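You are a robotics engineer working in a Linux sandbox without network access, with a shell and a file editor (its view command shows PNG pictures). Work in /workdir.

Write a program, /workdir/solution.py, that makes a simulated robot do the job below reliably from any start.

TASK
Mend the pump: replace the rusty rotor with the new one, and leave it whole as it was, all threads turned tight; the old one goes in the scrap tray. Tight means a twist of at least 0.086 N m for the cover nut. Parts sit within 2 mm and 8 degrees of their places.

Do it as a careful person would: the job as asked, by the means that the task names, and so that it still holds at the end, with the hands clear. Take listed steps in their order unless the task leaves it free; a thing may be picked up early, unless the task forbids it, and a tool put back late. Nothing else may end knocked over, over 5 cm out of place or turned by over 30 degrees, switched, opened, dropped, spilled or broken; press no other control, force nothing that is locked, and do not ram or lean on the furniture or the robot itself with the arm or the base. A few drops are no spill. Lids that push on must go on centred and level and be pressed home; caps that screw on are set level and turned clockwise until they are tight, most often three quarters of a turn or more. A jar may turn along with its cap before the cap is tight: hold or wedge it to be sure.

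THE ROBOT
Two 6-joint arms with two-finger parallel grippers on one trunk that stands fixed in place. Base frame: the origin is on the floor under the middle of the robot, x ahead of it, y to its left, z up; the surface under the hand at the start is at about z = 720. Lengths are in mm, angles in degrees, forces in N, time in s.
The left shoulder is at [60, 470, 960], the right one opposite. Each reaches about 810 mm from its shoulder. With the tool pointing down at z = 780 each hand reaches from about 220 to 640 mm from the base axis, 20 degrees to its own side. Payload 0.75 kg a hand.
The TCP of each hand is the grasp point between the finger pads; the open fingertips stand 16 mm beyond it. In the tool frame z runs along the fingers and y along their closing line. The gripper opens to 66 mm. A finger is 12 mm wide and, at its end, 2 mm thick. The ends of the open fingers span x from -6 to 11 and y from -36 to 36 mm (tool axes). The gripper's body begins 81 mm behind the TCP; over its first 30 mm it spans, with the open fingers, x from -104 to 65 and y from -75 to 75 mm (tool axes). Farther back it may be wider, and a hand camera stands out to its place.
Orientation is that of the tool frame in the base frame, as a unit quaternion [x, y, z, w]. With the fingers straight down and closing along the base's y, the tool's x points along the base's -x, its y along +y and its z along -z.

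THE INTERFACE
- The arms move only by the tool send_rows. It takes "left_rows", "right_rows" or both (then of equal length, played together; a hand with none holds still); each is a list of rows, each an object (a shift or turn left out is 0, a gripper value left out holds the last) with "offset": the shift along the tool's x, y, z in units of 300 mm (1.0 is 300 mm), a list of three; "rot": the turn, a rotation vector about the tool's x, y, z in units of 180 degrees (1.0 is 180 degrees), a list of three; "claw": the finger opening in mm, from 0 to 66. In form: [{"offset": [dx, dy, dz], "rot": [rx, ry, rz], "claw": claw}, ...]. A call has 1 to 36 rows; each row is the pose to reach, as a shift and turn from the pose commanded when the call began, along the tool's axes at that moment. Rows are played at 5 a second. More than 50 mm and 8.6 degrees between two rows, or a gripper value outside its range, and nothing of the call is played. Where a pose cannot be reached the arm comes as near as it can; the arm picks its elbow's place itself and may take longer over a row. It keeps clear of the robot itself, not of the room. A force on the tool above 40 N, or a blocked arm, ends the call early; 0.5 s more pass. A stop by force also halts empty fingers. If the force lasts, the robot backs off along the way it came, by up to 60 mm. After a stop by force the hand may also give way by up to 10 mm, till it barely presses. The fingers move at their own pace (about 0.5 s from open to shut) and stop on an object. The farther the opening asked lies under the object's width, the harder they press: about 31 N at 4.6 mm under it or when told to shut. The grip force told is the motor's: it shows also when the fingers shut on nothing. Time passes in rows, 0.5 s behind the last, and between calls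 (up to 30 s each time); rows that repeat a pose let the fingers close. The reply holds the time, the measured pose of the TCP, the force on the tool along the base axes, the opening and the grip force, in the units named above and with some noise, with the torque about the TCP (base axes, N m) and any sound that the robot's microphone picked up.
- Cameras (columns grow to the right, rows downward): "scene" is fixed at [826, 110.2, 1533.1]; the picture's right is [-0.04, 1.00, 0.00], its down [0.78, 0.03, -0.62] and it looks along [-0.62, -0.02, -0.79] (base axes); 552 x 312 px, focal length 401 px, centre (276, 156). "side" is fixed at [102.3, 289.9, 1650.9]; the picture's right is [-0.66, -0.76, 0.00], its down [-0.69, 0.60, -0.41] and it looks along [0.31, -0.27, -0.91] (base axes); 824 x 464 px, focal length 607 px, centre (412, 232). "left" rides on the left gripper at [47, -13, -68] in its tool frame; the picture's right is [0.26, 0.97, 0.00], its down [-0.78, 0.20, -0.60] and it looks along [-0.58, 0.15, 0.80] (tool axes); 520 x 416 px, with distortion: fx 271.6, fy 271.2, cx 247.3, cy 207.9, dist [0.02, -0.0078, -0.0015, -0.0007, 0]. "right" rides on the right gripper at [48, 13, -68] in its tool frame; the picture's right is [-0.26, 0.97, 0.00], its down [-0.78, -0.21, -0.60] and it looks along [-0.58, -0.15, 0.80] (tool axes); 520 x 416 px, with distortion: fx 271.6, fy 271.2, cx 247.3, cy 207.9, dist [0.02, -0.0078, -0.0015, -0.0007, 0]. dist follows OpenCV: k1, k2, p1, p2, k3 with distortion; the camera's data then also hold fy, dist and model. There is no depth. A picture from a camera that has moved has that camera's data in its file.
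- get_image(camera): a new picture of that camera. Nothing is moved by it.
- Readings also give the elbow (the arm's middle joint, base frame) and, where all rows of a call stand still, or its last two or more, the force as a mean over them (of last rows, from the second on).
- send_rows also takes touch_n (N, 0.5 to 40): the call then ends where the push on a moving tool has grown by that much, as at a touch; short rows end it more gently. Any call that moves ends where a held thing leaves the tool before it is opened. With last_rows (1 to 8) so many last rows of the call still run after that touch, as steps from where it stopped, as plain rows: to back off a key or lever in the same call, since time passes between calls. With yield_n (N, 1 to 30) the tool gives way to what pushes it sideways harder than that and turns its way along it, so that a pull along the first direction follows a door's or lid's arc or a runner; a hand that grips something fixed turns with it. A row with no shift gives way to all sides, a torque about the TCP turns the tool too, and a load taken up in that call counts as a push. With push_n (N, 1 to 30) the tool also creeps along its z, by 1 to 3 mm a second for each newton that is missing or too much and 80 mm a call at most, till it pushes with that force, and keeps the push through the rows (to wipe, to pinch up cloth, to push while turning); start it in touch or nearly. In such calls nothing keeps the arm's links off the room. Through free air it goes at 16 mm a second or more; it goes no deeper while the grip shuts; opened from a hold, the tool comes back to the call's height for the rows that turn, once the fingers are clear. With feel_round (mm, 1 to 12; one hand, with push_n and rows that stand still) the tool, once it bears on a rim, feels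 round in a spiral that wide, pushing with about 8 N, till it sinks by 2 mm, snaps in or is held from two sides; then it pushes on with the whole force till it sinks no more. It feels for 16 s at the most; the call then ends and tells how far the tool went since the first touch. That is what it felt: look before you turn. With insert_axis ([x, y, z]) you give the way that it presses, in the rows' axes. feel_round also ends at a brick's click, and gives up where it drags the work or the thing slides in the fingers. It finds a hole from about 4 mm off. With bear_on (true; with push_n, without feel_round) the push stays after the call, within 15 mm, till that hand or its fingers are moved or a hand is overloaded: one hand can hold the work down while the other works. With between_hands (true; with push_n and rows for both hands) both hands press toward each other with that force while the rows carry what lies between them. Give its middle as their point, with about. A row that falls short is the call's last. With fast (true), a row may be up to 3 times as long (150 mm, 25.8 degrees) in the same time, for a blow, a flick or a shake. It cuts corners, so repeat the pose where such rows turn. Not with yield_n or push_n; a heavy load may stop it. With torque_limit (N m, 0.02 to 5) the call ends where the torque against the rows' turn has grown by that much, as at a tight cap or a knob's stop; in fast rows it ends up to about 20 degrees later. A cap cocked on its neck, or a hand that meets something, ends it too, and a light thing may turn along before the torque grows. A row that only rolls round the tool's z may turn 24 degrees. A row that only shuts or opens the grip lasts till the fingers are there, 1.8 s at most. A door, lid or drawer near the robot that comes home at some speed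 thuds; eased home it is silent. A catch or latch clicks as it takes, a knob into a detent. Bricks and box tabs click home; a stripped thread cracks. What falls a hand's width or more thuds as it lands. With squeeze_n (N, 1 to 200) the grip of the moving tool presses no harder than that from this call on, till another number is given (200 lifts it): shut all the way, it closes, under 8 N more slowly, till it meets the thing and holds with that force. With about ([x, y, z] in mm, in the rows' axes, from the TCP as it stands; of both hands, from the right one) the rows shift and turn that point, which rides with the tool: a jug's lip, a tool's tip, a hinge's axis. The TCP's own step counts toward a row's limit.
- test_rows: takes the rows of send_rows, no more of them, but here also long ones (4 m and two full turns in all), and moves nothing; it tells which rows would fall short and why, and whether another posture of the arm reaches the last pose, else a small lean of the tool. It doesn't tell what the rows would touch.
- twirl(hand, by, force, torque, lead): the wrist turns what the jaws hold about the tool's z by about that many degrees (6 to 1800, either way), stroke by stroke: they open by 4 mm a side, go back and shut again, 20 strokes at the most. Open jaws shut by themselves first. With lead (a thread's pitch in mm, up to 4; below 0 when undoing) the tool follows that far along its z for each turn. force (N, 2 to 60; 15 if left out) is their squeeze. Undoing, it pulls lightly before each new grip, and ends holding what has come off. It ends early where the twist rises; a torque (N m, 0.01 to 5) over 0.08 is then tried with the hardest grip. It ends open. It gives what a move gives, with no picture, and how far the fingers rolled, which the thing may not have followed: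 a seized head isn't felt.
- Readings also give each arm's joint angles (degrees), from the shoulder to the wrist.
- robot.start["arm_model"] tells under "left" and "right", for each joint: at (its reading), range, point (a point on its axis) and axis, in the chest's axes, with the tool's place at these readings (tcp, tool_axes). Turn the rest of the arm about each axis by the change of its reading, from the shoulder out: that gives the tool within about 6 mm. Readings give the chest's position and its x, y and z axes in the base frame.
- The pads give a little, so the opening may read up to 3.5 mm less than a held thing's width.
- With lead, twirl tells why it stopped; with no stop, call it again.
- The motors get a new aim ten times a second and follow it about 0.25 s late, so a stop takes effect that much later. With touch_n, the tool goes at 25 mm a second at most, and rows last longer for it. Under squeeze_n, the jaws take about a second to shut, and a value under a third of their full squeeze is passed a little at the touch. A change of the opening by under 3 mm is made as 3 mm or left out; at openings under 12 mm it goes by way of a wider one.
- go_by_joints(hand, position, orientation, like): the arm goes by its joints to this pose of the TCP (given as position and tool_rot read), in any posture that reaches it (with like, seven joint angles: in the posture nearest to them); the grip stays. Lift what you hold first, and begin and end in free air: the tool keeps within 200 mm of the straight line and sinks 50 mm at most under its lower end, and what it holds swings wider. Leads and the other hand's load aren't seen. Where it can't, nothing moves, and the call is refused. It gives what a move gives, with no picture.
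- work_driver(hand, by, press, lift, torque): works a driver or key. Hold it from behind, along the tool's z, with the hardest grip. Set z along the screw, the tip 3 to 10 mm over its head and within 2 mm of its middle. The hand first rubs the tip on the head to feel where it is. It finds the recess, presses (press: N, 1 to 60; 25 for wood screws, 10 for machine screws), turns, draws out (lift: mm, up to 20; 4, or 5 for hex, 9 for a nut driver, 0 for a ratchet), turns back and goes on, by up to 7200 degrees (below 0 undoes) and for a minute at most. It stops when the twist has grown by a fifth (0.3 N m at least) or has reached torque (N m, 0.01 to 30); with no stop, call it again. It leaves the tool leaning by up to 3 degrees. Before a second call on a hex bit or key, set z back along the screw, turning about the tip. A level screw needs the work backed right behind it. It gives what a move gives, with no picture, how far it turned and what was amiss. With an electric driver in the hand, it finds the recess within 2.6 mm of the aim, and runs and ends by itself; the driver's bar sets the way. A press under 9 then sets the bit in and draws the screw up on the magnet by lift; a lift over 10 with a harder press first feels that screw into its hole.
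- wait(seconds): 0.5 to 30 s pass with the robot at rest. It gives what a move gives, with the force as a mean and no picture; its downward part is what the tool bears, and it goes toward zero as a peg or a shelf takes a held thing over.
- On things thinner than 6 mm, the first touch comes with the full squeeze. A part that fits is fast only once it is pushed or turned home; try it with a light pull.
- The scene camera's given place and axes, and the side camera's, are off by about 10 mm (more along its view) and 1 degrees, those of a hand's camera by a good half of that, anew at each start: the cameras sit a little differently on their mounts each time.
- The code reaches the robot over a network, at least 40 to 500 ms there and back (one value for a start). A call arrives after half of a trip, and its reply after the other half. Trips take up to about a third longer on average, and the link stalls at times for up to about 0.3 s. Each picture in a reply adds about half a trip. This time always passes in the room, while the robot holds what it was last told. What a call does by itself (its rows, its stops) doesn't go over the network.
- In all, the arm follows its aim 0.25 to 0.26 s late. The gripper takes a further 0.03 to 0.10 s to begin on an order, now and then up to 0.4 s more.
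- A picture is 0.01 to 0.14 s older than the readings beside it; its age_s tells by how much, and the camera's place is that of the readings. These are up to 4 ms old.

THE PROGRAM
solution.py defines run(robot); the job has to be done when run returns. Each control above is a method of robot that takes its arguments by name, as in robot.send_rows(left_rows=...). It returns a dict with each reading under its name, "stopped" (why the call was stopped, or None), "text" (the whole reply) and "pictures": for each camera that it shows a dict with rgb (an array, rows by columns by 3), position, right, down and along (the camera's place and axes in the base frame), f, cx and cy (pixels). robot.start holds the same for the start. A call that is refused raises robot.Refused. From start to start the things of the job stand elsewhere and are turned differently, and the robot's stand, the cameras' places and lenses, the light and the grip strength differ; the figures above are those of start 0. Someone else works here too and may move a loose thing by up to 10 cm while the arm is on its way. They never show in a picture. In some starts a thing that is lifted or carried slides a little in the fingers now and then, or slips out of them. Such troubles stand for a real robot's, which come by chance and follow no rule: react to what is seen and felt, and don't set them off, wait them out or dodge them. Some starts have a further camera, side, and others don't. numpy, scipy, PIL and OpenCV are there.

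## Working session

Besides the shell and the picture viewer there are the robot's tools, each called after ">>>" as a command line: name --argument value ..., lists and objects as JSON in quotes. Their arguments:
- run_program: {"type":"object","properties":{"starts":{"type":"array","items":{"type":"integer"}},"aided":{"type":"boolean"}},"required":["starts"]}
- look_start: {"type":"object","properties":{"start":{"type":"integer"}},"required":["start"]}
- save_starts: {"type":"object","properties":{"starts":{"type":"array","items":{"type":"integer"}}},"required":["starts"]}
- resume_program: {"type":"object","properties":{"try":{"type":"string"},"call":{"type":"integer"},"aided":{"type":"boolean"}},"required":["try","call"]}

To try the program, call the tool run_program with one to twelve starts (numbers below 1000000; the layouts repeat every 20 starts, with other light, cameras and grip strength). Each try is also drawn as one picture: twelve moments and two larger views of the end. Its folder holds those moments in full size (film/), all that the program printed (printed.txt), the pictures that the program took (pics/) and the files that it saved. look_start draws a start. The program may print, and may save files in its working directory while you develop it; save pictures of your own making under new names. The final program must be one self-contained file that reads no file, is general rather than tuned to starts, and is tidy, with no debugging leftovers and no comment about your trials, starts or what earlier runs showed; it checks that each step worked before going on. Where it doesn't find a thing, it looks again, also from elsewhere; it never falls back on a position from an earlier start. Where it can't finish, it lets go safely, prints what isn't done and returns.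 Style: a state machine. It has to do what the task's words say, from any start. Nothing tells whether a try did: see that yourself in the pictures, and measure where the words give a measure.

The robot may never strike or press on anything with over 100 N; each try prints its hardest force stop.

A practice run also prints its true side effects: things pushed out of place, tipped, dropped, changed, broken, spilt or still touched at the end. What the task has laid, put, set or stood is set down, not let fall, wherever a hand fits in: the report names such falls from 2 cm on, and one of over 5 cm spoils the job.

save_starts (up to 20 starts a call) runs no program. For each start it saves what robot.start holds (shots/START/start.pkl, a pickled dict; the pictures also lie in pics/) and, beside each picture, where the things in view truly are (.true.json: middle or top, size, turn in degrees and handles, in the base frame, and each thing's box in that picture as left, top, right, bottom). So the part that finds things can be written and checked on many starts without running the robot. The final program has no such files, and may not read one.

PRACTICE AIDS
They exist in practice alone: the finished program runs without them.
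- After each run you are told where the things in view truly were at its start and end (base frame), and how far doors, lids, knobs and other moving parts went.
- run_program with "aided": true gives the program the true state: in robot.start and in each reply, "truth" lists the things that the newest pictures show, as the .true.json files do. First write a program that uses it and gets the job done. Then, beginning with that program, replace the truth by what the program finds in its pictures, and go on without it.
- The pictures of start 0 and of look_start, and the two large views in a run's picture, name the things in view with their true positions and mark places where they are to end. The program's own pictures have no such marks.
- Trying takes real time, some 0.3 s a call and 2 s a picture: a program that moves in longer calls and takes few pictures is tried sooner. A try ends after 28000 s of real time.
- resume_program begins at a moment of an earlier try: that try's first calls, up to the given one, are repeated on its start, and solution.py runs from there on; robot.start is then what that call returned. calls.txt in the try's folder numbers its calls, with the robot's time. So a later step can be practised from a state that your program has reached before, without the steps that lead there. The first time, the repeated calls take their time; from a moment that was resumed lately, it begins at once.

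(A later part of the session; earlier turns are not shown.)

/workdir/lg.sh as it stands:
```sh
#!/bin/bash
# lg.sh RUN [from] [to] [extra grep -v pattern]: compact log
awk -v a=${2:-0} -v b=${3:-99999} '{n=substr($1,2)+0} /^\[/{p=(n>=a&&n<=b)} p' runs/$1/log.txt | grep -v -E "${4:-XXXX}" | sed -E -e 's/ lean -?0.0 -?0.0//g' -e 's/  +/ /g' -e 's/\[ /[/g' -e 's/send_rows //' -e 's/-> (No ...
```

```bash
cd /workdir && sed -n 341,700p src/e_job.py
```

```text
        """See how high a nut sits on its stud and how it is turned, which is known within doubt."""
        nut.pose = pose([*nut.seat[:2, 3], np.clip(nut.pose[2, 3], COVER_TOP, 71)], turn_z(yaw_of(nut.pose)))
        guesses = [turned(raised(nut.pose, height), yaw) for height in (0, -2.5, 2.5)
                   for yaw in range(-30, 30, 10) if abs(yaw) <= doubt]
        return self.sight(nut, [self.look(arm)], [0.2, 0.2, 1.0, 0.1, 0.1, min(doubt, 5)], (4, 3, 2, 2), guesses=guesses)

    def wound_up(self, arm, nut, way):
        """The grasp of a nut from which the wrist can turn it farthest: way 1 undoes, -1 tightens."""
        grasps = nut.hold.grasps[nut.hold.straight & arm.reaches(nut.pose @ nut.hold.grasps, 2)]
        if not len(grasps):
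            raise Trouble("a nut is out of reach")
        return max(grasps, key=lambda grasp: arm.roll_left(way, nut.pose @ grasp))

    def grip_nut(self, nut, way):
        """Take a nut that is on its stud by its flats; gives the arm."""
        arm = self.room(nut).route(self.arms, nut, [(nut.pose, 0)], True)[0]
        self.travel(arm, raised(nut.pose @ self.wound_up(arm, nut, way), 28), nut.hold.opening + 6)
        if not self.sight_nut(arm, nut, 30):
            nut.lost, nut.seated = True, False
            raise Trouble("a nut isn't on its stud")
        for height, pace in ((14, 4), (0, 2)):
            grasp = self.wound_up(arm, nut, way)
            arm.move(raised(nut.pose @ grasp, height), pace, nut.hold.width + 12)
            self.sight_nut(arm, nut, 3)
        self.grip(arm, nut, grasp)
        return arm

    def regrip(self, arm, nut, way):
        """Let go of a nut, wind the wrist back, and take it by its flats again."""
        arm.release()
        arm.relax()
        arm.jaws(nut.hold.width + 12)
        grasp = self.wound_up(arm, nut, way)
        arm.roll(way * (arm.roll_left(way) - arm.roll_left(way, nut.pose @ grasp)))
        self.sight_nut(arm, nut, 1.5)
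        self.grip(arm, nut, grasp)

    def unscrew(self, arm, nut):
        """Turn the held nut up its stud until a light pull lifts it off."""
        for stroke in range(14):
            arm.relax(-0.6)
            arm.roll(min(arm.roll_left(1), 300))
            if (stroke >= 7 or nut.pose[2, 3] > COVER_TOP + 7.3) and arm.lift(8, 8):
                nut.seated = False
                self.sight_held(arm)
                return
            self.regrip(arm, nut, 1)
        raise Trouble("a nut doesn't come off")

    def screw_down(self, arm, nut):
        """Run the held nut down its stud until the twist reads tight."""
        idle = [0.0]
        for _ in range(14):
            arm.relax(1.1 if (arm.tool @ arm.grip)[2, 3] > COVER_TOP + 5 else 0.3)
            while arm.roll_left(-1) > 30:
                pace = 5 if (arm.tool @ arm.grip)[2, 3] < COVER_TOP + 3.5 else 15
                if arm.roll(-min(arm.roll_left(-1) - 25, 34 * pace), pace, torque_limit=0.08):
                    idle.append(arm.twist)
                elif self.tighten(arm, TIGHT_TWIST + max(np.median(idle) - 0.03, 0)):
                    return
            self.regrip(arm, nut, -1)
        raise Trouble("a nut doesn't get tight")

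    def tighten(self, arm, twist):
        """Turn on in small steps; tells whether the twist got this high."""
        twists = [0.0]
        arm.relax()
        for _ in range(7):
            arm.roll(-3, 3)
            twists.append(arm.twist)
            if np.mean(twists[-2:]) > twist:
                return True
        return False


# ---------------------------------------------------------------- the state machine

SETBACKS_PER_STATE = 6


class Job(Mechanic):
    """Each state does its work and names the next one; a trouble leads to the state recover."""

    def __init__(self, robot):
        super().__init__(robot)
        self.state = "survey"
        self.setbacks = Counter()
        self.trouble = None

    def run(self):
        while self.state:
            self.step()

    def step(self):
        try:
            self.state = getattr(self, self.state)()
        except Exception as trouble:
            self.trouble = str(trouble)
            self.setbacks[self.state] += 1
            self.state = "recover" if self.setbacks[self.state] <= SETBACKS_PER_STATE else "finish"

    def loose_parts(self):
        return [part for part in self.parts if not (part.lost or part.seated)]

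    def strays(self):
        return [part for part in self.loose_parts() if part.on_pump() and not part.overturned()]

    def closed(self):
        """Whether the cover is back on; till then it may lie over a lost nut."""
        return self.new.seated and self.cover.seated

    def work_left(self):
        """The states that still have work to do, in their order."""
        opening = not self.new.seated
        needs = {"take_nut_off": opening and any(nut.seated for nut in self.nuts),
                 "take_cover_off": opening and self.cover.seated,
                 "scrap_old_rotor": self.old.seated or self.old.dropped or not self.in_tray(self.old),
                 "fit_new_rotor": opening,
                 "put_cover_on": not self.closed(),
                 "put_nut_on": not all(nut.tight for nut in self.nuts)}
        return [state for state, needed in needs.items() if needed]

    def survey(self):
        """Find the pump, set both arms right by it, and look over the table."""
        self.table = TableMap()
        views = [View(picture) for picture in self.robot.start["pictures"].values()]
        if self.setbacks:
            for arm in self.arms:
                arm.set_bench(pose())
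            arm = self.arms[self.setbacks["survey"] % 2]
            views = self.look_round(arm, [330, -30 * arm.sign * self.setbacks["survey"], 1030])
            self.park(arm)
            views += [View(self.robot.get_image(camera=name)["pictures"][name])
                      for name in ("scene", "side") if name in self.robot.start["pictures"]]
        bench, views = find_pump(views, 720), []
        for arm in self.arms:
            arm.set_bench(bench)
        for arm in self.arms:
            self.travel(arm, arm.within_reach(arm.upright([-15, -55 * arm.sign, 165])))
            if not arm.sight_fingers():
                raise Trouble(f"the {arm.name} camera doesn't show the fingers")
            if not self.look(arm, 60).shows_pump:
                raise Trouble("the pump isn't where it seemed to be")
            for x, y, z, yaw in ((-10, 50, 150, 80), (-15, 50, 135, 0)):
                arm.move(arm.within_reach(arm.upright([x, -y * arm.sign, z], yaw * arm.sign)))
                views.append(self.look(arm, 15))
            views += self.look_round(arm, [-30, -150 * arm.sign, 200])
        self.table.update(views, self.scenery())
        for thing in (self.tray, self.new):
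            thing.lost = not self.find(thing, views, upright=True)
        self.table.update(views, self.scenery())
        roll = Thing("kitchen roll", KITCHEN_ROLL, 360)  # as grey as the table, so the map misses it
        guesses = likely_poses(views, roll.solids, [pose()], TABLE[::2, ::2].reshape(-1, 3), 12, 1.8)
        if self.sight(roll, views, STANDING, FAR, guesses=guesses):
            self.obstacles = [Solid(circle(62), 0, 235).at(roll.pose)]
        return "check"

    def check(self):
        """See that the loose things are where they were, find those that aren't, and choose the next step."""
        arm = self.working[-1]
        views = self.look_round(arm, [0, 0, 170])
        for thing in self.things:
            if not (thing.lost or thing.seated or thing is arm.held):
                thing.lost = self.is_gone(thing, views)
        for thing in self.things:
            if thing.lost and (self.closed() or not thing.hidden):
                views += self.seek(thing, views)
                if thing in self.parts and not thing.lost:
                    self.note_seated(thing)
        self.table.update(views, self.scenery())
        missing = [thing for thing in self.things if thing.lost and (thing not in self.nuts or self.closed())]
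        if missing:
            self.trouble = f"the {missing[0].name} is nowhere to be seen"
        if arm.held or self.strays():
            return "clear_away"
        if missing:
            return "finish"
        if self.hemmed_in:
            return "push_clear"
        if any(part.overturned() for part in self.loose_parts()):
            return "turn_over"
        return (self.work_left() + ["finish"])[0]

    def take_nut_off(self):
        nut = next(nut for nut in self.nuts if nut.seated)
        kept = self.room(self.cover).route(self.arms, self.cover, self.spots_for(self.cover), False)[2]
        arm = self.grip_nut(nut, 1)
        self.unscrew(arm, nut)
        self.set_down(arm, self.easiest(arm, self.spots_for(nut, [COVER[0].at(kept)])))
        return "check"

    def take_cover_off(self):
        arm, grasp, goal = self.arrange(self.cover, self.spots_for(self.cover))
        self.take(arm, self.cover, grasp)
        self.set_down(arm, goal)
        return "check"

    def scrap_old_rotor(self):
        """Set the rusty rotor down in the tray; one that has fallen in is picked up once more if it can be."""
        self.old.dropped = False
        arm, grasp, goal = self.arrange(self.old, self.tray_spots())
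        self.take(arm, self.old, grasp)
        self.set_down(arm, goal)
        return "check"

    def fit_new_rotor(self):
        arm, grasp, goal = self.arrange(self.new, [(turned(self.new.seat, yaw), 0) for yaw in range(0, 360, 90)], True)
        self.travel(arm, raised(goal @ grasp, 40), 66)
        view = self.look(arm)
        ring = max((fit_pose([view], RING, pose([0, ECCENTRICITY, BODY_TOP], turn_z(yaw)), [0.4, 0.4, 0.3, 0.3, 0.3, 6])
                    for yaw in range(-36, 36, 9)), key=lambda fit: fit.score)
        goal = turned(goal, 1.25 * wrap(yaw_of(ring.pose), 72))
        self.take(arm, self.new, grasp)
        self.insert(arm, goal, 14, 2.5, 2.5)
        self.leave_seated(arm, goal)
        return "check"

    def put_cover_on(self):
        arm, grasp, goal = self.arrange(self.cover, [(self.cover.seat, 0)], True)
        self.travel(arm, raised(goal @ grasp, 45), 66)
        self.look(arm)
        self.take(arm, self.cover, grasp)
        self.insert(arm, goal, 38, 2.5, 1.0)
        self.leave_seated(arm, goal)
        return "check"

    def put_nut_on(self):
        nut = next(nut for nut in self.nuts if not nut.tight)
        if nut.seated:
            arm = self.grip_nut(nut, -1)
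        else:
            starts = [turned(raised(nut.seat, 7.5), yaw) for yaw in range(0, 360, 10)]
            arm, grasp, _ = self.arrange(nut, [(start, 0) for start in starts[::6]], True)
            self.take(arm, nut, grasp)
            goal = max(starts, key=lambda start: arm.reaches(start @ grasp, 6) * arm.roll_left(-1, start @ grasp))
            self.insert(arm, goal, 4.5, 2.2, 0)
        self.screw_down(arm, nut)
        self.let_go(arm)
        if not self.sight_nut(arm, nut, 30):
            raise Trouble("a nut isn't on its stud")
        if nut.pose[2, 3] > COVER_TOP + 3.5:
            self.unscrew(self.grip_nut(nut, 1), nut)
            raise Trouble("a nut jams on its stud")
        nut.tight = True
        return "check"

    def clear_away(self):
        """Set down a part that is left in the hand, or has fallen onto the pump."""
        arm = self.working[-1]
        part = arm.held or self.strays()[0]
        spots = [(spot, cost + 3 + tilt_of(spot) / 10) for spot, cost in self.room(part).free_spots(part, part.rests)]
        if part is self.old and not self.tray.lost:
            spots += self.tray_spots()
        if not arm.held:
            arm, grasp, _ = self.arrange(part, spots)
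            self.take(arm, part, grasp)
        self.set_down(arm, self.easiest(arm, spots))
        return "check"

    def push_clear(self):
        """Push a part that no hand can grasp where it lies out into the open."""
        part, self.hemmed_in = self.hemmed_in, None
        arm, first, last = self.room(part).push(self.arms, part)
        self.travel(arm, raised(first, 65), 0)
        self.look(arm)
        arm.move(first, 3)
        arm.settle(first, 1.5)
        part.lost = True
        arm.move(last, 2)
        arm.move(raised(last, 65), 5)
        return "check"

    def turn_over(self):
        """Tip an overturned nut or cover past its balance, low over the table, and draw the hand away."""
        part = next(part for part in self.loose_parts() if part.overturned())
        if part is self.cover:
            rests = [part.lying(tilt, roll) for tilt in (70, 75) for roll in (90, 270)]
        else:
            rolls = round(heading(part.pose[2, :2] * [-1, 1]), -1) + np.array([0, 60, 120])
            rests = [raised(part.lying(tilt, roll), 6) for tilt in (20, 35, 50, 100) for roll in rolls]
        spots = [(spot, cost + tilt_of(spot) / 6) for spot, cost in self.room(part).free_spots(part, rests)]
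        arm, grasp, _ = self.arrange(part, spots)
        self.take(arm, part, grasp)
        back = pose([0, 0, -1.5 * part.radius])
        tool = self.easiest(arm, spots, back) @ inverse(arm.grip)
        self.travel(arm, raised(tool, 25))
        arm.lower(raised(tool, -10), across=3)
        arm.relax()
        arm.release().lost = True
        arm.jaws(part.hold.opening)
        arm.move(raised(arm.tool @ back, 8), 3)
        arm.move(raised(arm.tool, 40), 5)
        return "check"

    def recover(self):
        """Get the hand free of the work, with the part that it holds unless that is fast."""
        if self.table.bare is None:
            return "survey"
        for arm in self.working:
            if arm.held and (arm.held.seated or not arm.lift(45, 28)):
                self.let_go(arm)
            if not arm.held:
                arm.jaws(max(arm.opening, 26))
                arm.move(arm.within_reach(raised(arm.tool, max(130 - arm.tool[2, 3], 5))), 8)
        return "check"

    def finish(self):
        """Leave the hands empty and clear, and tell what isn't done."""
        for arm in list(self.working):
            with suppress(Trouble, self.robot.Refused):
                if arm.held:
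                    arm.lower(raised(arm.tool, -arm.tool[2, 3]), 6, 3)
                    self.let_go(arm)
            with suppress(Trouble, self.robot.Refused):
                self.park(arm)
        if self.work_left():
            print(f"Stopped, as {self.trouble}. Not done:", ", ".join(self.work_left()).replace("_", " "))
        return None


def run(robot):
    Job(robot).run()
```

```bash
cd /workdir && ./lg.sh 028_start89 323 345 'posefit| fit \[|sight ' | cut -c1-260 | head -70
```

```text
[323 555s] look_round right [0 0 170] -> [view317 view319 view321 view323]
[323 555s] is_gone scrap tray [view317 view319 view321 view323] -> False
[323 555s] is_gone cover [view317 view319 view321 view323] -> False
[323 555s] is_gone new rotor [view317 view319 view321 view323] -> False
[323 555s] is_gone nut [view317 view319 view321 view323] -> False
[323 555s] is_gone nut [view317 view319 view321 view323] -> False
[323 555s] check -> push_clear
[323 555s] === STATE push_clear
[323 555s] push Room [right left] cover -> [right <-112.8 -52.8 33.7 yaw 150 lean 37.8 -20.7 v> <-70.3 -95.2 33.7 yaw 150 lean 37.8 -20.7 v>]
[324 559s] . right [317.1, 25.3, 892.2] F [-3.4, -5.8, -1.2] T [0.09, -0.07, -0.02] w 66.00 0.10
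[324 559s] roll right 221.22 at <1.4 1.8 168.5 yaw 141 lean -0.1 -0.2 v> press -0.46
[325 562s] . right [208.3, -27.7, 886.4] F [3.4, 5.0, -0.6] T [-0.02, -0.16, -0.06] w 66.00 0.10
[325 562s] move right <-112.8 -52.8 161.6 yaw 150 lean 37.8 -20.7 v> 20 None at <-111.6 -51.9 161.9 yaw 150 lean 37.2 -20.9 v> press -2.02
[326 563s] . right [208.1, -27.6, 822.3] F [0.5, 1.4, 1.6] T [-0.05, 0.13, 0.09] w 0.00 21.80
[326 563s] move right <-112.8 -52.8 98.7 yaw 150 lean 37.8 -20.7 v> 20 0 at <-112.8 -52.3 98.5 yaw 150 lean 37.5 -20.6 v> press 0.05
[326 563s] travel right <-112.8 -52.8 98.7 yaw 150 lean 37.8 -20.7 v> 0 -> None
[328 569s] . right [210.5, -26.1, 760.6] F [-3.8, -6.4, 8.0] T [-0.04, 0.07, 0.06] w 0.00 21.60
[328 569s] move right <-112.8 -52.8 33.7 yaw 150 lean 37.8 -20.7 v> 3 at <-111.3 -51.1 37.4 yaw 151 lean 37.7 -20.7 v> press 0.28
[329 570s] . right [210.9, -24.7, 760.4] F [0.6, -3.4, 12.5] T [-0.1, 0.18, 0.15] w 0.00 21.90
[329 570s] correct right <-112.8 -52.8 33.7 yaw 150 lean 37.8 -20.7 v> at <-111.0 -49.7 37.2 yaw 151 lean 37.7 -21.3 v> press 0.46
[330 572s] . right [211.0, -24.7, 760.4] F [1.0, -0.5, 15.1] T [-0.02, 0.07, 0.05] w 0.00 22.10
[330 572s] correct right <-112.8 -52.8 33.7 yaw 150 lean 37.8 -20.7 v> at <-110.9 -49.7 37.2 yaw 150 lean 37.7 -21.5 v> press 0.66
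[331 573s] . right [211.0, -24.7, 760.3] F [3.0, 1.8, 15.8] T [-0.02, 0.1, 0.12] w 0.00 22.20
[331 573s] correct right <-112.8 -52.8 33.7 yaw 150 lean 37.8 -20.7 v> at <-110.9 -49.7 37.1 yaw 150 lean 37.7 -21.6 v> press 0.84
[332 574s] . right [210.9, -24.8, 760.3] F [2.6, 5.9, 16.1] T [0.07, 0.01, 0.12] w 0.00 21.80
[332 574s] correct right <-112.8 -52.8 33.7 yaw 150 lean 37.8 -20.7 v> at <-111.0 -49.8 37.1 yaw 150 lean 37.5 -21.6 v> press 1.15
[333 576s] . right [210.8, -24.9, 760.2] F [3.8, 7.1, 17.7] T [0.13, -0.1, -0.01] w 0.00 21.90
[333 576s] correct right <-112.8 -52.8 33.7 yaw 150 lean 37.8 -20.7 v> at <-111.1 -49.9 37.0 yaw 151 lean 37.4 -21.8 v> press 1.47
[334 577s] . right [210.1, -26.3, 760.2] F [4.2, 8.2, 17.6] T [0.1, -0.17, 0.02] w 0.00 21.90
[334 577s] correct right <-112.8 -52.8 33.7 yaw 150 lean 37.8 -20.7 v> at <-111.8 -51.3 37.0 yaw 151 lean 37.6 -21.4 v> press 1.74
[335 578s] . right [210.0, -26.3, 760.2] F [3.8, 4.2, 21.2] T [0.16, -0.05, 0.01] w 0.00 21.60
[335 578s] correct right <-112.8 -52.8 33.7 yaw 150 lean 37.8 -20.7 v> at <-111.9 -51.3 37.0 yaw 150 lean 37.6 -21.4 v> press 2.05
[336 579s] . right [210.0, -26.3, 760.2] F [3.5, 5.6, 23.6] T [0.17, -0.15, -0.02] w 0.00 21.90
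[336 579s] correct right <-112.8 -52.8 33.7 yaw 150 lean 37.8 -20.7 v> at <-111.9 -51.3 37.0 yaw 150 lean 37.6 -21.4 v> press 2.35
[337 581s] . right [210.0, -26.3, 760.2] F [4.5, 8.2, 26.0] T [0.14, -0.02, 0.1] w 0.00 21.80
[337 581s] correct right <-112.8 -52.8 33.7 yaw 150 lean 37.8 -20.7 v> at <-111.9 -51.3 37.0 yaw 150 lean 37.6 -21.4 v> press 2.64
[338 582s] . right [210.0, -26.3, 760.1] F [2.0, 5.0, 27.8] T [0.22, -0.18, -0.15] w 0.00 22.30
[338 582s] correct right <-112.8 -52.8 33.7 yaw 150 lean 37.8 -20.7 v> at <-111.9 -51.3 36.9 yaw 150 lean 37.6 -21.4 v> press 2.93
[338 582s] settle right <-112.8 -52.8 33.7 yaw 150 lean 37.8 -20.7 v> 1.50 -> False at <-111.9 -51.3 36.9 yaw 150 lean 37.6 -21.4 v> press 2.93
[338 582s] REFUSED row 1 steps farther than a row can; nothing moved
[338 582s] move CRASH Traceback (most recent call last):
 File "solution.py", line 1817, in g
 try: r = f(*a, **k)
 ~^^^^^^^^^
 File "solution.py", line 720, in move
 going = going and self._send(piece + piece[-1:], opening=opening)
 ~~~~~~~~~~^^^^^^^^^^^^^^^^^^^^^^^^^^^^^^^^^^^^^
 File "solution.py", line 683, in _send
 return self._play([difference(back @ self._forward(joints), pose()) for joints in path], **options)
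 ~~~~~~~~~~^^^^^^^^^^^^^^^^^^^^^^^^^^^^^^^^^^^^^^^^^^^^^^^^^^^^^^^^^^^^^^^^^^^^^^^^^^^^^^^^^^
 File "solution.py", line 1846, in _play
 before = s.joints.copy(); r = _pl(s, changes, opening, **o)
 ~~~^^^^^^^^^^^^^^^^^^^^^^^^^^
 File "solution.py", line 668, in _play
 self._read(self.robot.send_rows(**{self.name + "_rows": rows}, **options))
 ~~~~~~~~~~~~~~~~~~~~^^^^^^^^^^^^^^^^^^^^^^^^^^^^^^^^^^^^^^^^^^
 File "solution.py", line 1795, in call
 try: r = f(**k)
 ~^^^^^
 ~~~~~~~~~~~~^^
Refused: row 1 steps farther than a row can; nothing moved

[338 582s] push_clear CRASH Traceback (most recent call last):
 File "solution.py", line 1817, in g
 try: r = f(*a, **k)
 ~^^^^^^^^^
```

```bash
cd /workdir && cat ed.py build.py && cat dev.py | head -150
```

```text
def sub(f,*pairs):
    s=open(f).read()
    for a,b in pairs:
        assert s.count(a)==1,(f,a,s.count(a))
        s=s.replace(a,b)
    open(f,'w').write(s)
def put(f,name,new):
    """replace the def/class of that name (any indent) by new text"""
    import re
    s=open(f).read(); m=list(re.finditer(r'^( *)(def|class) '+name+r'\b',s,re.M)); assert len(m)==1,(name,len(m)); m=m[0]
    e=re.compile(r'\n+(?= {0,%d}\S)'%len(m[1])).search(s,m.end()); end=e.start() if e else len(s.rstrip())
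    open(f,'w').write(s[:m.start()]+new.strip('\n')+s[end:] if new else s[:m.start()]+s[e.end() if e else len(s):])
import sys,glob,base64,argparse
a=argparse.ArgumentParser(); a.add_argument('--final',action='store_true'); a.add_argument('--resume',nargs=2); a.add_argument('--exp'); a=a.parse_args()
s=''.join(open(f).read() for f in sorted(glob.glob('src/*.py')))
open('sol.py','w').write(s)
if not a.final:
    s+='\n_RESUME='+(repr((int(a.resume[1]),base64.b64encode(open(f'runs/{a.resume[0]}/state_{a.resume[1]}.pkl','rb').read()))) if a.resume else 'None')+'\n'+open('dev.py').read()
    if a.exp: s+=open(a.exp).read()
open('solution.py','w').write(s); exec(compile(s,'solution.py','exec'),{'__name__':'x'})

# ================= development wrapper =================
import pickle as _pk, base64 as _b64, time as _time, traceback as _tb, re as _re
np.set_printoptions(precision=2, suppress=True, linewidth=220)
class _D: quiet = False; n = 0; f = None; views = []; t = 0; truth = None; depth = 0; fits = []; known = {}
def log(*a):
    print(f"[{_D.n} {_D.t:.0f}s]" + " " * _D.depth, *[fmt(x) for x in a], file=_D.f, flush=True)
def fmt(x):
    if isinstance(x, np.ndarray) and x.shape == (4, 4):
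        z = x[:3, 2] * (1 if x[2, 2] > 0 else -1)
        return f"<{x[0,3]:.1f} {x[1,3]:.1f} {x[2,3]:.1f} yaw {yaw_of(x) if x[2,2]>0 else wrap(yaw_of(x)+180):.0f} lean {np.degrees(np.arcsin(z[0])):.1f} {np.degrees(np.arcsin(z[1])):.1f}{'' if x[2,2]>0 else ' v'}>"
    if isinstance(x, np.ndarray) and x.ndim > 1: return f"array{x.shape}"
    if isinstance(x, (float, np.floating)): return f"{x:.2f}"
    if isinstance(x, (list, tuple)): return "[" + " ".join(fmt(y) for y in x[:6]) + "]" if not (x and isinstance(x[0], Solid)) else "solids"
    if isinstance(x, View): return f"view{getattr(x,'n','')}"
    if hasattr(x, "name"): return x.name
    if isinstance(x, Fit): return f"Fit({x.hits} {x.score:.2f})"
    return str(x) if isinstance(x, (str, np.ndarray, int, bool, np.bool_, dict, type(None))) else type(x).__name__
class _Proxy:
    def __init__(s, robot): s.r = robot; s.start = robot.start; s.Refused = robot.Refused
    def __getattr__(s, name):
        f = getattr(s.r, name)
        def call(**k):
            try: r = f(**k)
            except s.Refused as e: log("REFUSED", name, str(e)); raise
            _D.n += 1; _D.t = r.get("t", _D.t)
            if name == "get_image":
                r["pictures"][k["camera"]]["n"] = _D.n
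                if r.get("truth"):
                    _D.truth = r["truth"]; o = _D.origin; _D.known.update({t['name']: t for t in r['truth']})
                    line = "; ".join(f"{t['name']} {np.array(t['centre'])-o} y{t['yaw']} t{t['tilt']}" for t in r["truth"] if t["name"] in ("rotor", "rusty rotor", "pump cover", "cover nut") or "ring" in t["name"] or "outer" in t["name"])
                    new = [p for p in line.split("; ") if p not in getattr(_D, "last", "")]
                    if new: log("   TRUTH", "; ".join(new))
                    _D.last = line
            else:
                h = k.get("hand") or ("left" if "left_rows" in k else "right")
                ex = [l for l in r["text"].split("\n") if not l.startswith(("t:", "left_", "right_", "chest", "left joints", "right joints", "stops so far"))]
                if h + "_position" in r: log("   .", name, h, {a: b for a, b in k.items() if not a.endswith("rows") and a not in ("hand", "position", "orientation", "like")} or "", str(r[h + "_position"]), "F", str(r[h + "_contact_force"]), "T", str(r[h + "_torque"]), "w", r[h + "_width"], r[h + "_grasp_force"])
                if ex: log("   SAYS", " | ".join(ex))
            return r
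        return call
def _trace(owner, name, extra=None):
    f = getattr(owner, name) if owner else globals()[name]
    def g(*a, **k):
        _D.depth += 1
        try: r = f(*a, **k)
        except Trouble as e: _D.depth -= 1; log(name, *a, "TROUBLE", str(e)); raise
        except Exception as e: _D.depth -= 1; log(name, "CRASH", _tb.format_exc()); raise
        _D.depth -= 1
        log(name, *a, *[f"{p}={fmt(q)}" for p, q in k.items()], "->", r if not isinstance(r, str) or len(r) < 60 else "", *(extra(*a) if extra else [])); return r
    g.__name__ = name
    if owner: setattr(owner, name, g)
    else: globals()[name] = g
_vi = View.__init__
def _view_init(s, picture):
    _vi(s, picture); s.n = picture.get("n", 0); s.rec = dict(n=s.n, pic={k: v for k, v in picture.items() if k != "rgb"}, png=cv2.imencode(".png", picture["rgb"])[1], d=s.__dict__); _D.views.append(s.rec)
    for old in _D.views[:-12]: _pack(old)
def _pack(rec):
    if "d" in rec:
        d = rec.pop("d"); rec.update({k: d[k] for k in ("camera", "tool", "lens", "opening") if k in d}); rec["free"] = np.packbits(d["maps"]["free"] > 0.5)
View.__init__ = _view_init
_fi = Fit.__init__
def _fit_init(s, shots, prior, cov, reaches, guess=None):
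    _fi(s, shots, prior, cov, reaches, guess)
    if len(prior) > 6: log("   fit", [v for v, _, _ in shots], s.hits, s.score, "" if len(prior) < 15 or len(shots) > 1 else difference(shots[0][2](s.values) @ pose([0, 0, 95]), shots[0][2](prior) @ pose([0, 0, 95])))
    if not _D.quiet: _draw(s)
def _draw(s):
    for view, camera_of, X, px, nn in s.matches: view.rec.setdefault("fits", []).append((view.project(X, camera_of(s.values)).astype(np.float32), px.astype(np.float32), s.score))
Fit.__init__ = _fit_init
for _n in ("move", "correct", "settle", "lower", "relax", "roll", "lift", "wiggle"):
    if hasattr(Arm, _n): _trace(Arm, _n, lambda s, *a: ["at", s.tool, "press", s.pressing()])
_pl = Arm._play
_D.moves = []
def _play(s, changes, opening=None, **o):
    before = s.joints.copy(); r = _pl(s, changes, opening, **o)
    _D.moves.append(dict(n=_D.n, arm=s.name, before=before, q=s.joints.copy(), cmd=s._backward(s.command), known=s.command_known, J=s._slopes(s.joints), F=s.reply[s.name + "_contact_force"], T=s.reply[s.name + "_torque"], held=s.held.name if s.held else None, w=s.opening, rows=len(changes)))
    return r
Arm._play = _play
_fp = fit_pose
def fit_pose(views, solids, place, *a, **k):
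    f = _fp(views, solids, place, *a, **k)
    if not _D.quiet: log("   posefit", views, f.hits, f.score, f.pose, f.values)
    return f
for _n in [n for n in list(globals()) if n.startswith("find_")]: _trace(None, _n)
for _c in (Mechanic, Job):
  for _n, _f in list(vars(_c).items()):
    if callable(_f) and not _n.startswith("_") and _n not in ("run", "step", "scenery", "room", "look", "check_grip", "wound_up", "in_tray", "strays", "work_left", "spots_for", "tray_spots", "best_fit", "guesses", "loose_parts", "closed"): _trace(_c, _n)
_trace(Room, "route"); _trace(Room, "push")
_bf = Mechanic.best_fit
def _best_fit(s, thing, views, guesses, *a, **k):
    _D.quiet = True; f = _bf(s, thing, views, guesses, *a, **k); _D.quiet = False
    if len(views) < 2 or f.score > 0.5: _draw(f)
    if len(views) < 2 or f.score > 0.5 or len(a) < 2: log("   posefit", views[-1:], f.hits, f.score, f.pose, thing.name, f.values)
    return f
Mechanic.best_fit = _best_fit
_tu = TableMap.update
def _update(s, views, solids):
    _tu(s, views, solids); f = s.votes[0] / (s.votes[1] + 1e-30); t = tops_of(solids)
    cv2.imwrite(f"map_{_D.n:04d}.png", np.dstack([np.minimum(t * 2.5 + 60 * (t > 0), 255), 200 * s.bare * (t == 0), 200 * f * ~s.bare + 40 * (s.votes[1] > 0)]).astype(np.uint8)[::-1, ::-1])
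TableMap.update = _update
class _Pk(_pk.Pickler):
    def persistent_id(s, o):
        if isinstance(o, _Proxy): return ("robot",)
        if isinstance(o, type) and o.__name__ in globals() and globals()[o.__name__] is o and o is not Rotation: return ("class", o.__name__)
        if isinstance(o, View): return ("view", {k: v for k, v in o.__dict__.items() if k not in ("maps", "rec")}, o.rec["pic"], o.rec["png"], np.packbits(o.maps["free"] > 0.5))
class _Up(_pk.Unpickler):
    def persistent_load(s, i):
        if i[0] == "robot": return _D.robot
        if i[0] == "class": return globals()[i[1]]
        v = View(dict(i[2], rgb=cv2.imdecode(i[3], 1))); v.__dict__.update(i[1]); v.maps["free"] = np.unpackbits(i[4]).reshape(v.maps["free"].shape).astype(np.float32); return v
def checkpoint(job, label):
    log("=== STATE", label)
    with open(f"state_{_D.n}.pkl", "wb") as f: _Pk(f).dump((job, _D.origin))
if hasattr(Job, "step"):
    _step = Job.step
    def _step2(s):
        if s.state == "recover": print(_D.n, s.trouble)
        checkpoint(s, fmt(s.state)); return _step(s)
    Job.step = _step2
def run(robot):
    import io
    _D.f = open("log.txt", "w"); _D.robot = proxy = _Proxy(robot); t0 = _time.time(); c0 = _time.process_time()
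    _D.origin = next((np.array(t["centre"]) - [0, 0, 66] for t in robot.start.get("truth") or [] if t["name"] == "pump cover"), np.zeros(3))
    _D.known.update({t['name']: t for t in robot.start.get('truth') or []})
    try:
        if _RESUME:
            _D.n = _RESUME[0]; job, _D.origin = _Up(io.BytesIO(_b64.b64decode(_RESUME[1]))).load()
            job.__dict__.setdefault('hemmed_in', None); job.__dict__.setdefault('obstacles', [Solid(circle(62,(252,201)), 0, 235)]); job.tray.__dict__.update({k: v for k, v in Thing('scrap tray', TRAY, 180, bulk=TRAY_BULK).__dict__.items() if k not in ('pose', 'lost')})
            fresh = make_parts(); fresh = [*fresh[1:], *fresh[0]]
            for a, b in zip(job.parts, fresh): a.__dict__.update({k: v for k, v in b.__dict__.items() if k not in ("pose", "lost", "seated", "tight") or k not in a.__dict__})
        else: job = Job(proxy)
        if "experiment" in globals(): experiment(job, proxy)
        else: job.run()
    except Exception: log("CRASH", _tb.format_exc()); print(_tb.format_exc()[-150:])
    finally:
        log("END real", _time.time() - t0, "cpu", _time.process_time() - c0)
        for rec in _D.views: _pack(rec)
        _pk.dump(_D.views, open("views.pkl", "wb")); _pk.dump(_D.moves, open("moves.pkl", "wb"))
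```

```bash
cd /workdir && cat src/b_vision.py
```

```text
# ---------------------------------------------------------------- pictures and edge fitting

class View:
    """An undistorted picture with its camera's pose and the colour maps that edges are sought in."""

    def __init__(self, picture):
        self.optics = np.array([[picture["f"], 0, picture["cx"]],
                                [0, picture.get("fy", picture["f"]), picture["cy"]], [0, 0, 1.0]])
        u, _, v = np.linalg.svd(np.array([picture["right"], picture["down"], picture["along"]]).T)
        self.camera = pose(picture["position"], u @ v)
        self.size = np.array(picture["rgb"].shape[1::-1])
        sources = cv2.initUndistortRectifyMap(self.optics, np.array(picture.get("dist", np.zeros(5)), float),
                                              None, self.optics, self.size.tolist(), cv2.CV_32FC1)
        image = cv2.GaussianBlur(picture["rgb"].astype(np.float32), (0, 0), 0.7)
        image = cv2.remap(image, *sources, cv2.INTER_LANCZOS4, borderMode=cv2.BORDER_REPLICATE)
        high, low = image.max(2), image.min(2)
        grey = (high - low < 0.2 * high) & (low > 80) & (high < 245)
        if grey.sum() > 500:
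            image *= 170 / np.median(image[grey], 0)
        red, green, blue = cv2.split(image)
        light = (red + green + blue) / 3
        self.maps = {"light": light, "dark": -light, "any": light, "value": image.max(2),
                     "blue": np.maximum(blue - red, 0), "red": np.maximum(red - green, 0),
                     "brass": np.maximum(green - blue, 0), "free": np.ones_like(light),
                     "rust": np.maximum(np.minimum(red - green, 4 * (green - blue)), 0)}

    def project(self, points, camera=None):
        camera = self.camera if camera is None else camera
        rays = (points - camera[:3, 3]) @ (camera[:3, :3] @ self.optics.T)
        return rays[..., :2] / np.maximum(rays[..., 2:], 1)

    def sample(self, image, pixels):
        """Values of a map, given by name or as an array, at pixels; 0 outside the picture."""
        image = self.maps[image] if isinstance(image, str) else image
        flat = np.clip(pixels, -9, 9000).reshape(-1, 2)
        block = np.zeros((len(flat) // 256 + 1, 256, 2), np.float32)
        block.reshape(-1, 2)[:len(flat)] = flat
        values = cv2.remap(image, block, None, cv2.INTER_LINEAR).reshape(-1, *image.shape[2:])
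        return values[:len(flat)].reshape(pixels.shape[:-1] + image.shape[2:])

    def shows(self, pixels):
        within = np.all((pixels > 3) & (pixels < self.size - 4), axis=-1)
        return within & (self.sample("free", pixels) > 0.99)

    def share(self, colour, least, full):
        """A map from 0 to 1 of how clearly each pixel has a colour."""
        ratio = self.maps[colour] / (self.maps["light"] + 10)
        return np.clip((ratio - least) / (full - least), 0, 1)

    def plainness(self):
        """A map that is 1 where the picture is an even grey, like the table."""
        smooth = cv2.medianBlur(np.clip(self.maps["light"], 0, 255).astype(np.uint8), 7).astype(np.float32)
        slope = cv2.morphologyEx(smooth, cv2.MORPH_GRADIENT, np.ones((5, 5)))
        tint = cv2.blur(self.maps["value"] - self.maps["light"], (3, 3))
        return ((np.maximum(slope, tint) < 0.11 * (smooth + 20)) & (smooth > 75)).astype(np.float32)

    def grain(self, colour, blur):
        """A map of the way that edges run near each pixel, as cosine and sine of twice its angle, and of "free"."""
        if (colour, blur) not in self.maps:
            x, y = (cv2.Sobel(self.maps[colour], cv2.CV_32F, k, 1 - k) / 8 for k in (1, 0))
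            field = (x + 1j * y) ** 2 / (x * x + y * y + 16) * self.maps["free"]
            layers = np.dstack([field.real, field.imag, self.maps["free"]]).astype(np.float32)
            self.maps[colour, blur] = cv2.GaussianBlur(layers, (0, 0), blur)
        return self.maps[colour, blur]

    def beside(self, shapes, margin, camera=None):
        """A map that is 0 on and near convex shapes, each given by its corners, and 1 elsewhere."""
        mask = np.ones_like(self.maps["free"])
        for corners in shapes:
            outline = cv2.convexHull(np.clip(self.project(corners, camera), -9000, 9000).astype(np.int32))
            cv2.fillConvexPoly(mask, outline, 0)
            cv2.polylines(mask, [outline], True, 0, 2 * margin + 1)
        return mask

    def without(self, shapes):
        """A copy in which convex shapes, each given by its corners, count as hidden."""
        view = copy.copy(self)
        view.maps = {name: image for name, image in self.maps.items() if isinstance(name, str)}
        view.maps["free"] = self.maps["free"] * self.beside(shapes, 2)
        return view

    def find_edges(self, camera, colour, points, outward, along, reach):
        """Seek the edge across the outline at each point: whether found, where, and its normal."""
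        pixels = self.project(points, camera)
        tangent = unit(self.project(points + 0.1 * along, camera) - pixels)
        normal = np.c_[tangent[:, 1], -tangent[:, 0]]
        away = self.project(points + 0.1 * outward, camera) - pixels
        normal *= np.where((away * normal).sum(1) < 0, -1, 1)[:, None]
        steps = np.arange(-reach - 1, reach + 1.01, 0.5)
        line = pixels[:, None] + steps[None, :, None] * normal[:, None]
        profile = sum(self.sample(colour, line + k * tangent[:, None]) for k in (-1, 0, 1)) / 3
        drop = (profile[:, :-4] - profile[:, 4:]) * self.shows(line[:, 2:-2])
        drop, steps = np.abs(drop) if colour == "any" else drop, steps[2:-2]
        best = np.argmax(drop * np.exp(-0.5 * (steps / reach) ** 2), 1)
        inner = np.clip(best, 1, len(steps) - 2)
        before, peak, after = (drop[np.arange(len(points)), inner + k] for k in (-1, 0, 1))
        fraction = 0.5 * (before - after) / np.minimum(before - 2 * peak + after, -1e-6)
        offset = steps[inner] + 0.5 * np.clip(fraction, -1, 1)
        found = (best == inner) & (peak > (6 if colour == "any" else 9)) & (before > 0) & (after > 0)
        return found, pixels + offset[:, None] * normal, normal


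class Solid:
    """A prism, or a tapered one, between two counter-clockwise polygons.

    colour names the map in which its edges show; without one it only hides other solids.
    edges tells which of them are used: its "outline", the "rim" of its top, or "all" sharp ones.
    """

    def __init__(self, polygon, low, high, colour=None, edges="outline", step=2.0, upper=None):
        self.colour, self.edges, self.flat = colour, edges, high - low < 0.1
        count = len(polygon)
        foot = np.c_[polygon, np.full(count, float(low))]
        top = np.c_[polygon if upper is None else upper, np.full(count, float(high))]
        self.corners = np.r_[foot, top]
        self.normals = np.r_[unit(np.cross(np.roll(foot, -1, 0) - foot, top - foot)), [-UP, UP]]
        self.offsets = (self.normals * np.r_[foot, foot[:1], top[:1]]).sum(1)
        points, along, faces = [], [], []
        for ring, cap in ((foot, count), (top, count + 1)):
            sides = np.roll(ring, -1, 0) - ring
            run = np.r_[0, np.cumsum(np.linalg.norm(sides, axis=1))]
            marks = np.arange(step / 2, run[-1], step)
            side = np.searchsorted(run, marks) - 1
            points.append(ring[side] + unit(sides[side]) * (marks - run[side])[:, None])
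            along.append(unit(sides[side]))
            faces.append(np.c_[side, np.full(len(side), cap)])
        for share in np.arange(step / 2, high - low, step) / (high - low):
            points.append(foot + share * (top - foot))
            along.append(unit(top - foot))
            faces.append(np.c_[np.arange(count), np.roll(np.arange(count), 1)])
        self.points, self.along, self.faces = map(np.concatenate, (points, along, faces))

    def at(self, place, plain=False):
        """A copy that stands at a pose; a plain one only hides others."""
        moved = copy.copy(self)
        moved.colour = None if plain else self.colour
        moved.corners, moved.points = apply(place, self.corners), apply(place, self.points)
        moved.normals, moved.along = self.normals @ place[:3, :3].T, self.along @ place[:3, :3].T
        moved.offsets = self.offsets + moved.normals @ place[:3, 3]
        return moved

    def outline(self, eye):
        front = (self.normals @ eye > self.offsets)[self.faces]
        normals = self.normals[self.faces]
        if self.edges == "rim":
            chosen = (self.faces[:, 1] == len(self.normals) - 1) & front[:, 1]
            return self.points[chosen], normals[chosen, 0], self.along[chosen]
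        chosen = front[:, 0] != front[:, 1]
        if self.edges == "all":
            chosen |= front.all(1) & ((normals[:, 0] * normals[:, 1]).sum(1) < 0.6)
        return self.points[chosen], unit(normals[chosen].sum(1)), self.along[chosen]

    def contains(self, point):
        return bool(np.all(self.normals @ point < self.offsets))

    def hides(self, points, eye, margin=1.0):
        gap = points @ self.normals.T - self.offsets
        gap[:, :-2] -= np.minimum(margin, gap.max(1) - 0.2)[:, None]
        rate = (eye - points) @ self.normals.T
        crossing = -gap / np.where(np.abs(rate) < 1e-9, 1e-9, rate)
        enter = np.where(rate < 0, crossing, 0).max(1)
        return enter < np.where(rate >= 0, crossing, 1).min(1) - 1e-6


def visible_edges(view, solids, camera, framed=True):
    """Yield colour, points, outward and along directions of each outline that the view shows."""
    eye = camera[:3, 3]
    for solid in solids:
        if solid.colour:
            points, outward, along = solid.outline(eye)
            seen = view.shows(view.project(points, camera)) if framed else np.ones(len(points), bool)
            for other in solids:
                if other is not solid and not other.flat:
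                    seen &= ~other.hides(points, eye)
            if seen.any():
                yield solid.colour, points[seen], outward[seen], along[seen]


class Fit:
    """Fits parameters so that the outlines of solids lie on the edges in pictures.

    Each shot is a view, solids, and a function that gives the camera's pose in the solids' frame
    from the parameters. The result is values with their covariance; hits counts the outline points
    that lie on an edge, and score is their share of the visible ones.
    """

    def __init__(self, shots, prior, covariance, reaches, guess=None):
        self.values = np.array(prior if guess is None else guess, float)
        self.covariance, self.hits, self.score = covariance, 0, 0.0
        belief = np.linalg.inv(covariance)
        for reach in reaches:
            self.matches, self.visible = self._match(shots, reach)
            if not self.matches:
                return
            scale = max(reach / 5, 0.4)
            for _ in range(3):
                errors = self._errors(self.values)
                slopes = np.array([(self._errors(self.values + step) - errors) * 1e3
                                   for step in np.eye(len(prior)) * 1e-3]).T
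                weighted = slopes.T / (9 * (scale ** 2 + errors ** 2))
                self.covariance = np.linalg.inv(weighted @ slopes + belief)
                self.values -= self.covariance @ (weighted @ errors + belief @ (self.values - prior))
        self.hits = int((np.abs(self._errors(self.values)) < 1.0).sum())
        self.score = self.hits / max(self.visible, 60)

    def _match(self, shots, reach):
        matches, expected = [], 0
        for view, solids, camera_of in shots:
            camera, pieces = camera_of(self.values), []
            for colour, points, outward, along in visible_edges(view, solids, camera):
                found, pixels, normal = view.find_edges(camera, colour, points, outward, along, reach)
                expected += len(points)
                if found.any():
                    pieces.append((points[found], pixels[found], normal[found]))
            if pieces:
                matches.append((view, camera_of, *map(np.concatenate, zip(*pieces))))
        return matches, expected

    def _errors(self, values):
        return np.concatenate([((view.project(points, camera_of(values)) - pixels) * normal).sum(1)
                               for view, camera_of, points, pixels, normal in self.matches])


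def spread(*deviations):
    return np.diag(np.square(np.hstack(deviations).astype(float)))


def fit_pose(views, solids, place, doubt, reaches=(6, 4, 2, 2), axes=np.eye(3)):
    """Refine a thing's pose; doubt is how far it may be shifted and turned, along the given axes."""
    def moved(change):
        return nudged(place, np.r_[axes @ change[:3], axes @ change[3:]])

    shots = [(view, solids, lambda change, view=view: inverse(moved(change)) @ view.camera) for view in views]
    fit = Fit(shots, np.zeros(6), spread(doubt), reaches)
    fit.pose = moved(fit.values)
    return fit


def likeness(views, solids, place, shifts, turns=np.eye(3), blur=1.2):
    """How well the views' edges run along a thing's outline, when it is shifted and turned a little from a pose."""
    agreeing, shown = np.zeros(len(shifts)), 1
    for view in views:
        camera = inverse(place) @ view.camera
        outlines = list(visible_edges(view, solids, camera, framed=False))
        total = sum(len(points) for _, points, _, _ in outlines)
        stride = total // 50 + 1
        for colour, points, _, along in outlines:
            points, along = (v[::stride] @ (turns @ place[:3, :3]).swapaxes(-1, -2) for v in (points, along))
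            points = points + place[:3, 3]
            way = (unit(view.project(points + along) - view.project(points)) @ [1j, -1]) ** 2
            grain = view.sample(view.grain(colour, blur), view.project(shifts[:, None] + points))
            agreeing = agreeing + (grain[..., 0] * way.real + grain[..., 1] * way.imag).sum(1) * stride / total
            shown = shown + grain[..., 2].sum(1) * stride / total
    return agreeing / shown


def best_views(views, places):
    """The four views that show some places most fully and closely."""
    shares = [(view.shows(view.project(places)).mean(), view) for view in views]
    shares.sort(key=lambda pair: -pair[0] / norm(pair[1].camera[:3, 3] - places.mean(0)))
    return [view for share, view in shares[:4] if share > 0.3]


def likeliest(scored, count):
    return [place for _, place in sorted(scored, key=lambda pair: -pair[0])[:count]]


def shaken_home(views, solids, places, freedom, count):
    """The likeliest of some rough poses, each improved by ever smaller random shifts and turns."""
    chance, corners = np.random.default_rng(0), np.vstack([solid.corners for solid in solids])
    found = []
    for place in places:
        showing = best_views(views, apply(place, corners))
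        for blur in (2.5, 2.5, 1.8, 1.8, 1.2, 1.2) if all(freedom) else (1.2, 1.2):
            changes = chance.normal(size=(400, 6)) * np.linspace(0, blur - 0.3, 400)[:, None] * freedom
            turns = Rotation.from_rotvec(changes[:, 3:], degrees=True).as_matrix()
            changes[:, :3] += (np.eye(3) - turns) @ place[:3, :3] @ corners.mean(0)
            scores = likeness(showing, solids, place, changes[:, :3], turns, blur)
            place = nudged(place, changes[scores.argmax()])
        found.append((scores.max(), place))
    return likeliest(found, count)


def likely_poses(views, solids, rests, places, count, blur=1.2):
    """The poses in which a thing looks likeliest, of the given rests shifted to the given places."""
    tiles = np.unique(places[:, :2] // 60, axis=0, return_inverse=True)[1].ravel()
    found = []
    for tile in np.unique(tiles):
        near = places[tiles == tile]
        middle = near.mean(0)
        showing = best_views(views, near)
        for rest in rests if showing else ():
            scores = likeness(showing, solids, pose(middle) @ rest, near - middle, blur=blur)
            found.append((scores.max(), pose(near[scores.argmax()]) @ rest))
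    return likeliest(found, count)


# ---------------------------------------------------------------- shapes of the things

STUD_Y = 48.1
STUD_TOP = 74.0
BODY_TOP = 54.0
COVER_TOP = 62.0
ROTOR_FOOT = 30.0
ECCENTRICITY = 3.2
TRAY_FLOOR = 4.0
FINGER_END = 15.6


def rotor_outline():
    """The four lobes: a trochoid, shrunk by the radius of the ring's teeth and some play."""
    angles = np.arange(64) * np.pi / 32
    tooth, normal = (26.2 * np.exp(1j * angles) + k * ECCENTRICITY * np.exp(5j * angles) for k in (1, 5))
    points = tooth - 11.5 * normal / np.abs(normal)
    return np.c_[points.real, points.imag]


def ring_outline():
    """The hollow of the ring: a circle with five round teeth, one of them on +y."""
    angles = np.radians(wrap(np.arange(180) * 2.0 - 90, 72))
    tooth = 26.2 * np.cos(angles) - np.sqrt(np.maximum(10.7 ** 2 - (26.2 * np.sin(angles)) ** 2, 0))
    return circle(1, corners=180) * np.where(np.abs(angles) < 0.42, np.minimum(tooth, 22), 22)[:, None]


def rounded(half_x, half_y, radius=11):
    arcs = circle(radius, corners=16)
    return np.array([corner + arcs[(4 * k + 8 + step) % 16] for k, corner in
                     enumerate(rectangle(half_x - radius, half_y - radius)) for step in range(5)])


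def contour(outline, height, step=1.5):
    return Solid(outline, height, height + 0.05, "any", "rim", step)


STUDS = [(0, -STUD_Y), (0, STUD_Y)]
LOZENGE = hull(np.vstack([circle(36.9, corners=72)] + [circle(10.9, stud) for stud in STUDS]))
LOBES = rotor_outline()
HOUSING = [Solid(rectangle(41.75, 71.7), 0, 9.4, "blue", step=3), Solid(rectangle(36, 24, (26, 0)), 10, 36),
           Solid(LOZENGE, 30, BODY_TOP - 4.5), contour(LOZENGE, BODY_TOP, 2),
           *(Solid(circle(4, stud), BODY_TOP, STUD_TOP) for stud in STUDS)]
RING = [contour(ring_outline(), 0)]
STUD_HOLES = [circle(4.5, stud) for stud in STUDS]
COVER = [Solid(LOZENGE, 0, 8, "any", "rim"), Solid(circle(13.8), 8, 24), contour(circle(7.8), 24),
         *(contour(hole, 8) for hole in STUD_HOLES),
         *(contour(outline, 0, 2).at(pose(rotation=DOWN)) for outline in (LOZENGE, circle(7.8), *STUD_HOLES))]
NUT = [Solid(circle(8.5), 0, 1.5, "brass", step=1), Solid(circle(7.5, corners=6), 2.2, 10.4, "brass", step=1),
       Solid(circle(7.5, corners=6), 2.2, 10.4, "any", "all", 1), contour(circle(4.2), 11, 1)]
TRAY = [Solid(rounded(67, 57.5), 1.5, 28.5, "red", step=4, upper=rounded(70.3, 60.1))]
TRAY_BULK = [Solid(rectangle(70, 60), 0, TRAY_FLOOR),
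             *(Solid(rectangle(3, 60, (x, 0)), 0, 30) for x in (-67, 67)),
             *(Solid(rectangle(70, 3, (0, y)), 0, 30) for y in (-57, 57))]
KITCHEN_ROLL = [Solid(circle(56, corners=48), 0, 230, "any", step=6)]


def rotor(colour, edges):
    cores = [hull(LOBES[np.abs(LOBES[:, k]) < 4.5]) for k in (0, 1)] + [circle(15, corners=4)]
    return [Solid(circle(6.5), 0, 10, colour), Solid(LOBES, 10, 24, colour, edges, 1.5),
            Solid(circle(6.5), 24, 61.6, colour, edges, 1.5), *(Solid(core, 10, 24) for core in cores)]


def fingers(opening, length=22.0, colour=None):
    """The tapered ends of the two fingers, in the tool frame."""
    def section(side, back):
        x0, x1 = -2.1 - 0.348 * back, 7.81 + 0.198 * back
        y0, y1 = opening / 2 - 0.05 + 0.092 * back, opening / 2 + 1.67 + 0.432 * back
        return rectangle((x1 - x0) / 2, (y1 - y0) / 2, ((x0 + x1) / 2, side * (y0 + y1) / 2))

    solids = [Solid(section(side, length), FINGER_END - length, FINGER_END, colour, step=0.8,
                    upper=section(side, 0)) for side in (-1, 1)]
    for solid in solids:
        real = solid.points[:, 2] > FINGER_END - length + 0.1
        solid.points, solid.along, solid.faces = solid.points[real], solid.along[real], solid.faces[real]
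    return solids


def finger_bulk(opening):
    """The corners of four convex pieces that hold all of the fingers, in the tool frame."""
    sections = ((45, (-18, 16.7), (4, 21)), (55, (-30, 21.5), (8, 38)), (72, (-36, 21), (6, 60)))
    root = np.array([(x, opening / 2 + y, FINGER_END - back) for back, xs, ys in sections for x in xs for y in ys])
    return [finger.corners for finger in fingers(opening, 55)] + [root, root * [1, -1, 1]]


def pump_likeness(view, places):
    """How much of the pump's blue plate the view shows at each pose."""
    floor = grid(np.arange(-57, 58, 7.6), np.arange(-87, 88, 7.9), [9])
    blue = view.share("blue", 0.15, 0.45)
    eye = apply(inverse(places[len(places) // 2]), view.camera[:3, 3])
    plate = (np.abs(floor[:, 0]) < 42) & (np.abs(floor[:, 1]) < 72) & ~HOUSING[2].hides(floor, eye)
    return view.sample(blue, view.project(apply_each(places, floor))) @ np.where(plate, 1.0, -1.0) / max(plate.sum(), 1)


def shifted_poses(places, rotation=np.eye(3)):
    result = np.tile(pose(rotation=rotation), (len(places), 1, 1))
    result[:, :3, 3] = places
    return result


def find_pump(views, table_height):
    """The pump's rough pose in the frame of the views' cameras: a rusty spot over a blue plate."""
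    places = grid(np.arange(180, 680, 3), np.arange(-450, 450, 3), [table_height])
    rust = 0
    for view in views:
        brown = view.share("red", 0.25, 0.5) * view.share("brass", 0.05, 0.15)
        spot = cv2.GaussianBlur(brown, (0, 0), 2) - cv2.GaussianBlur(brown, (0, 0), 8)
        rust = np.maximum(rust, view.sample(spot, view.project(places + 87 * UP)))
    best, best_score = None, 0.15
    for _ in range(8):
        centre = places[rust.argmax()]
        rust[np.linalg.norm(places - centre, axis=1) < 25] = 0
        near = centre + grid(np.arange(-40, 41, 5), np.arange(-40, 41, 5), [0])
        for yaw in range(-90, 90, 5):
            scores = np.array([pump_likeness(view, shifted_poses(near, turn_z(yaw))) for view in views])
            weights = np.maximum(scores.max(1), 0) ** 2
            if weights.sum() > best_score:
                place = np.average(near[scores.argmax(1)], 0, weights)
                best, best_score = pose(place, turn_z(yaw)), weights.sum()
    if best is None:
        raise Trouble("the pump isn't to be seen")
    return best
```

```bash
cd /workdir && cat runs/023_*/log.txt runs/027_*/log.txt runs/025_*/log.txt 2>/dev/null | grep '\] settle' | awk '{ok=($0 ~ /-> True/)?"T":"F"; p=$NF; b=int(p*4+100)/4-25; c[ok" "b]++} END{for(k in c) print k, c[k]}' | sort -k1,1 -k2,2n; ls runs/023_start21 | head -20
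```

```text
calls.txt
film
film.png
log.txt
map_0045.png
map_0053.png
map_0162.png
map_0276.png
map_0318.png
map_0359.png
map_0400.png
map_0451.png
map_0571.png
map_0677.png
moves.pkl
pics
printed.txt
solution.py
state_0.pkl
state_152.pkl
```

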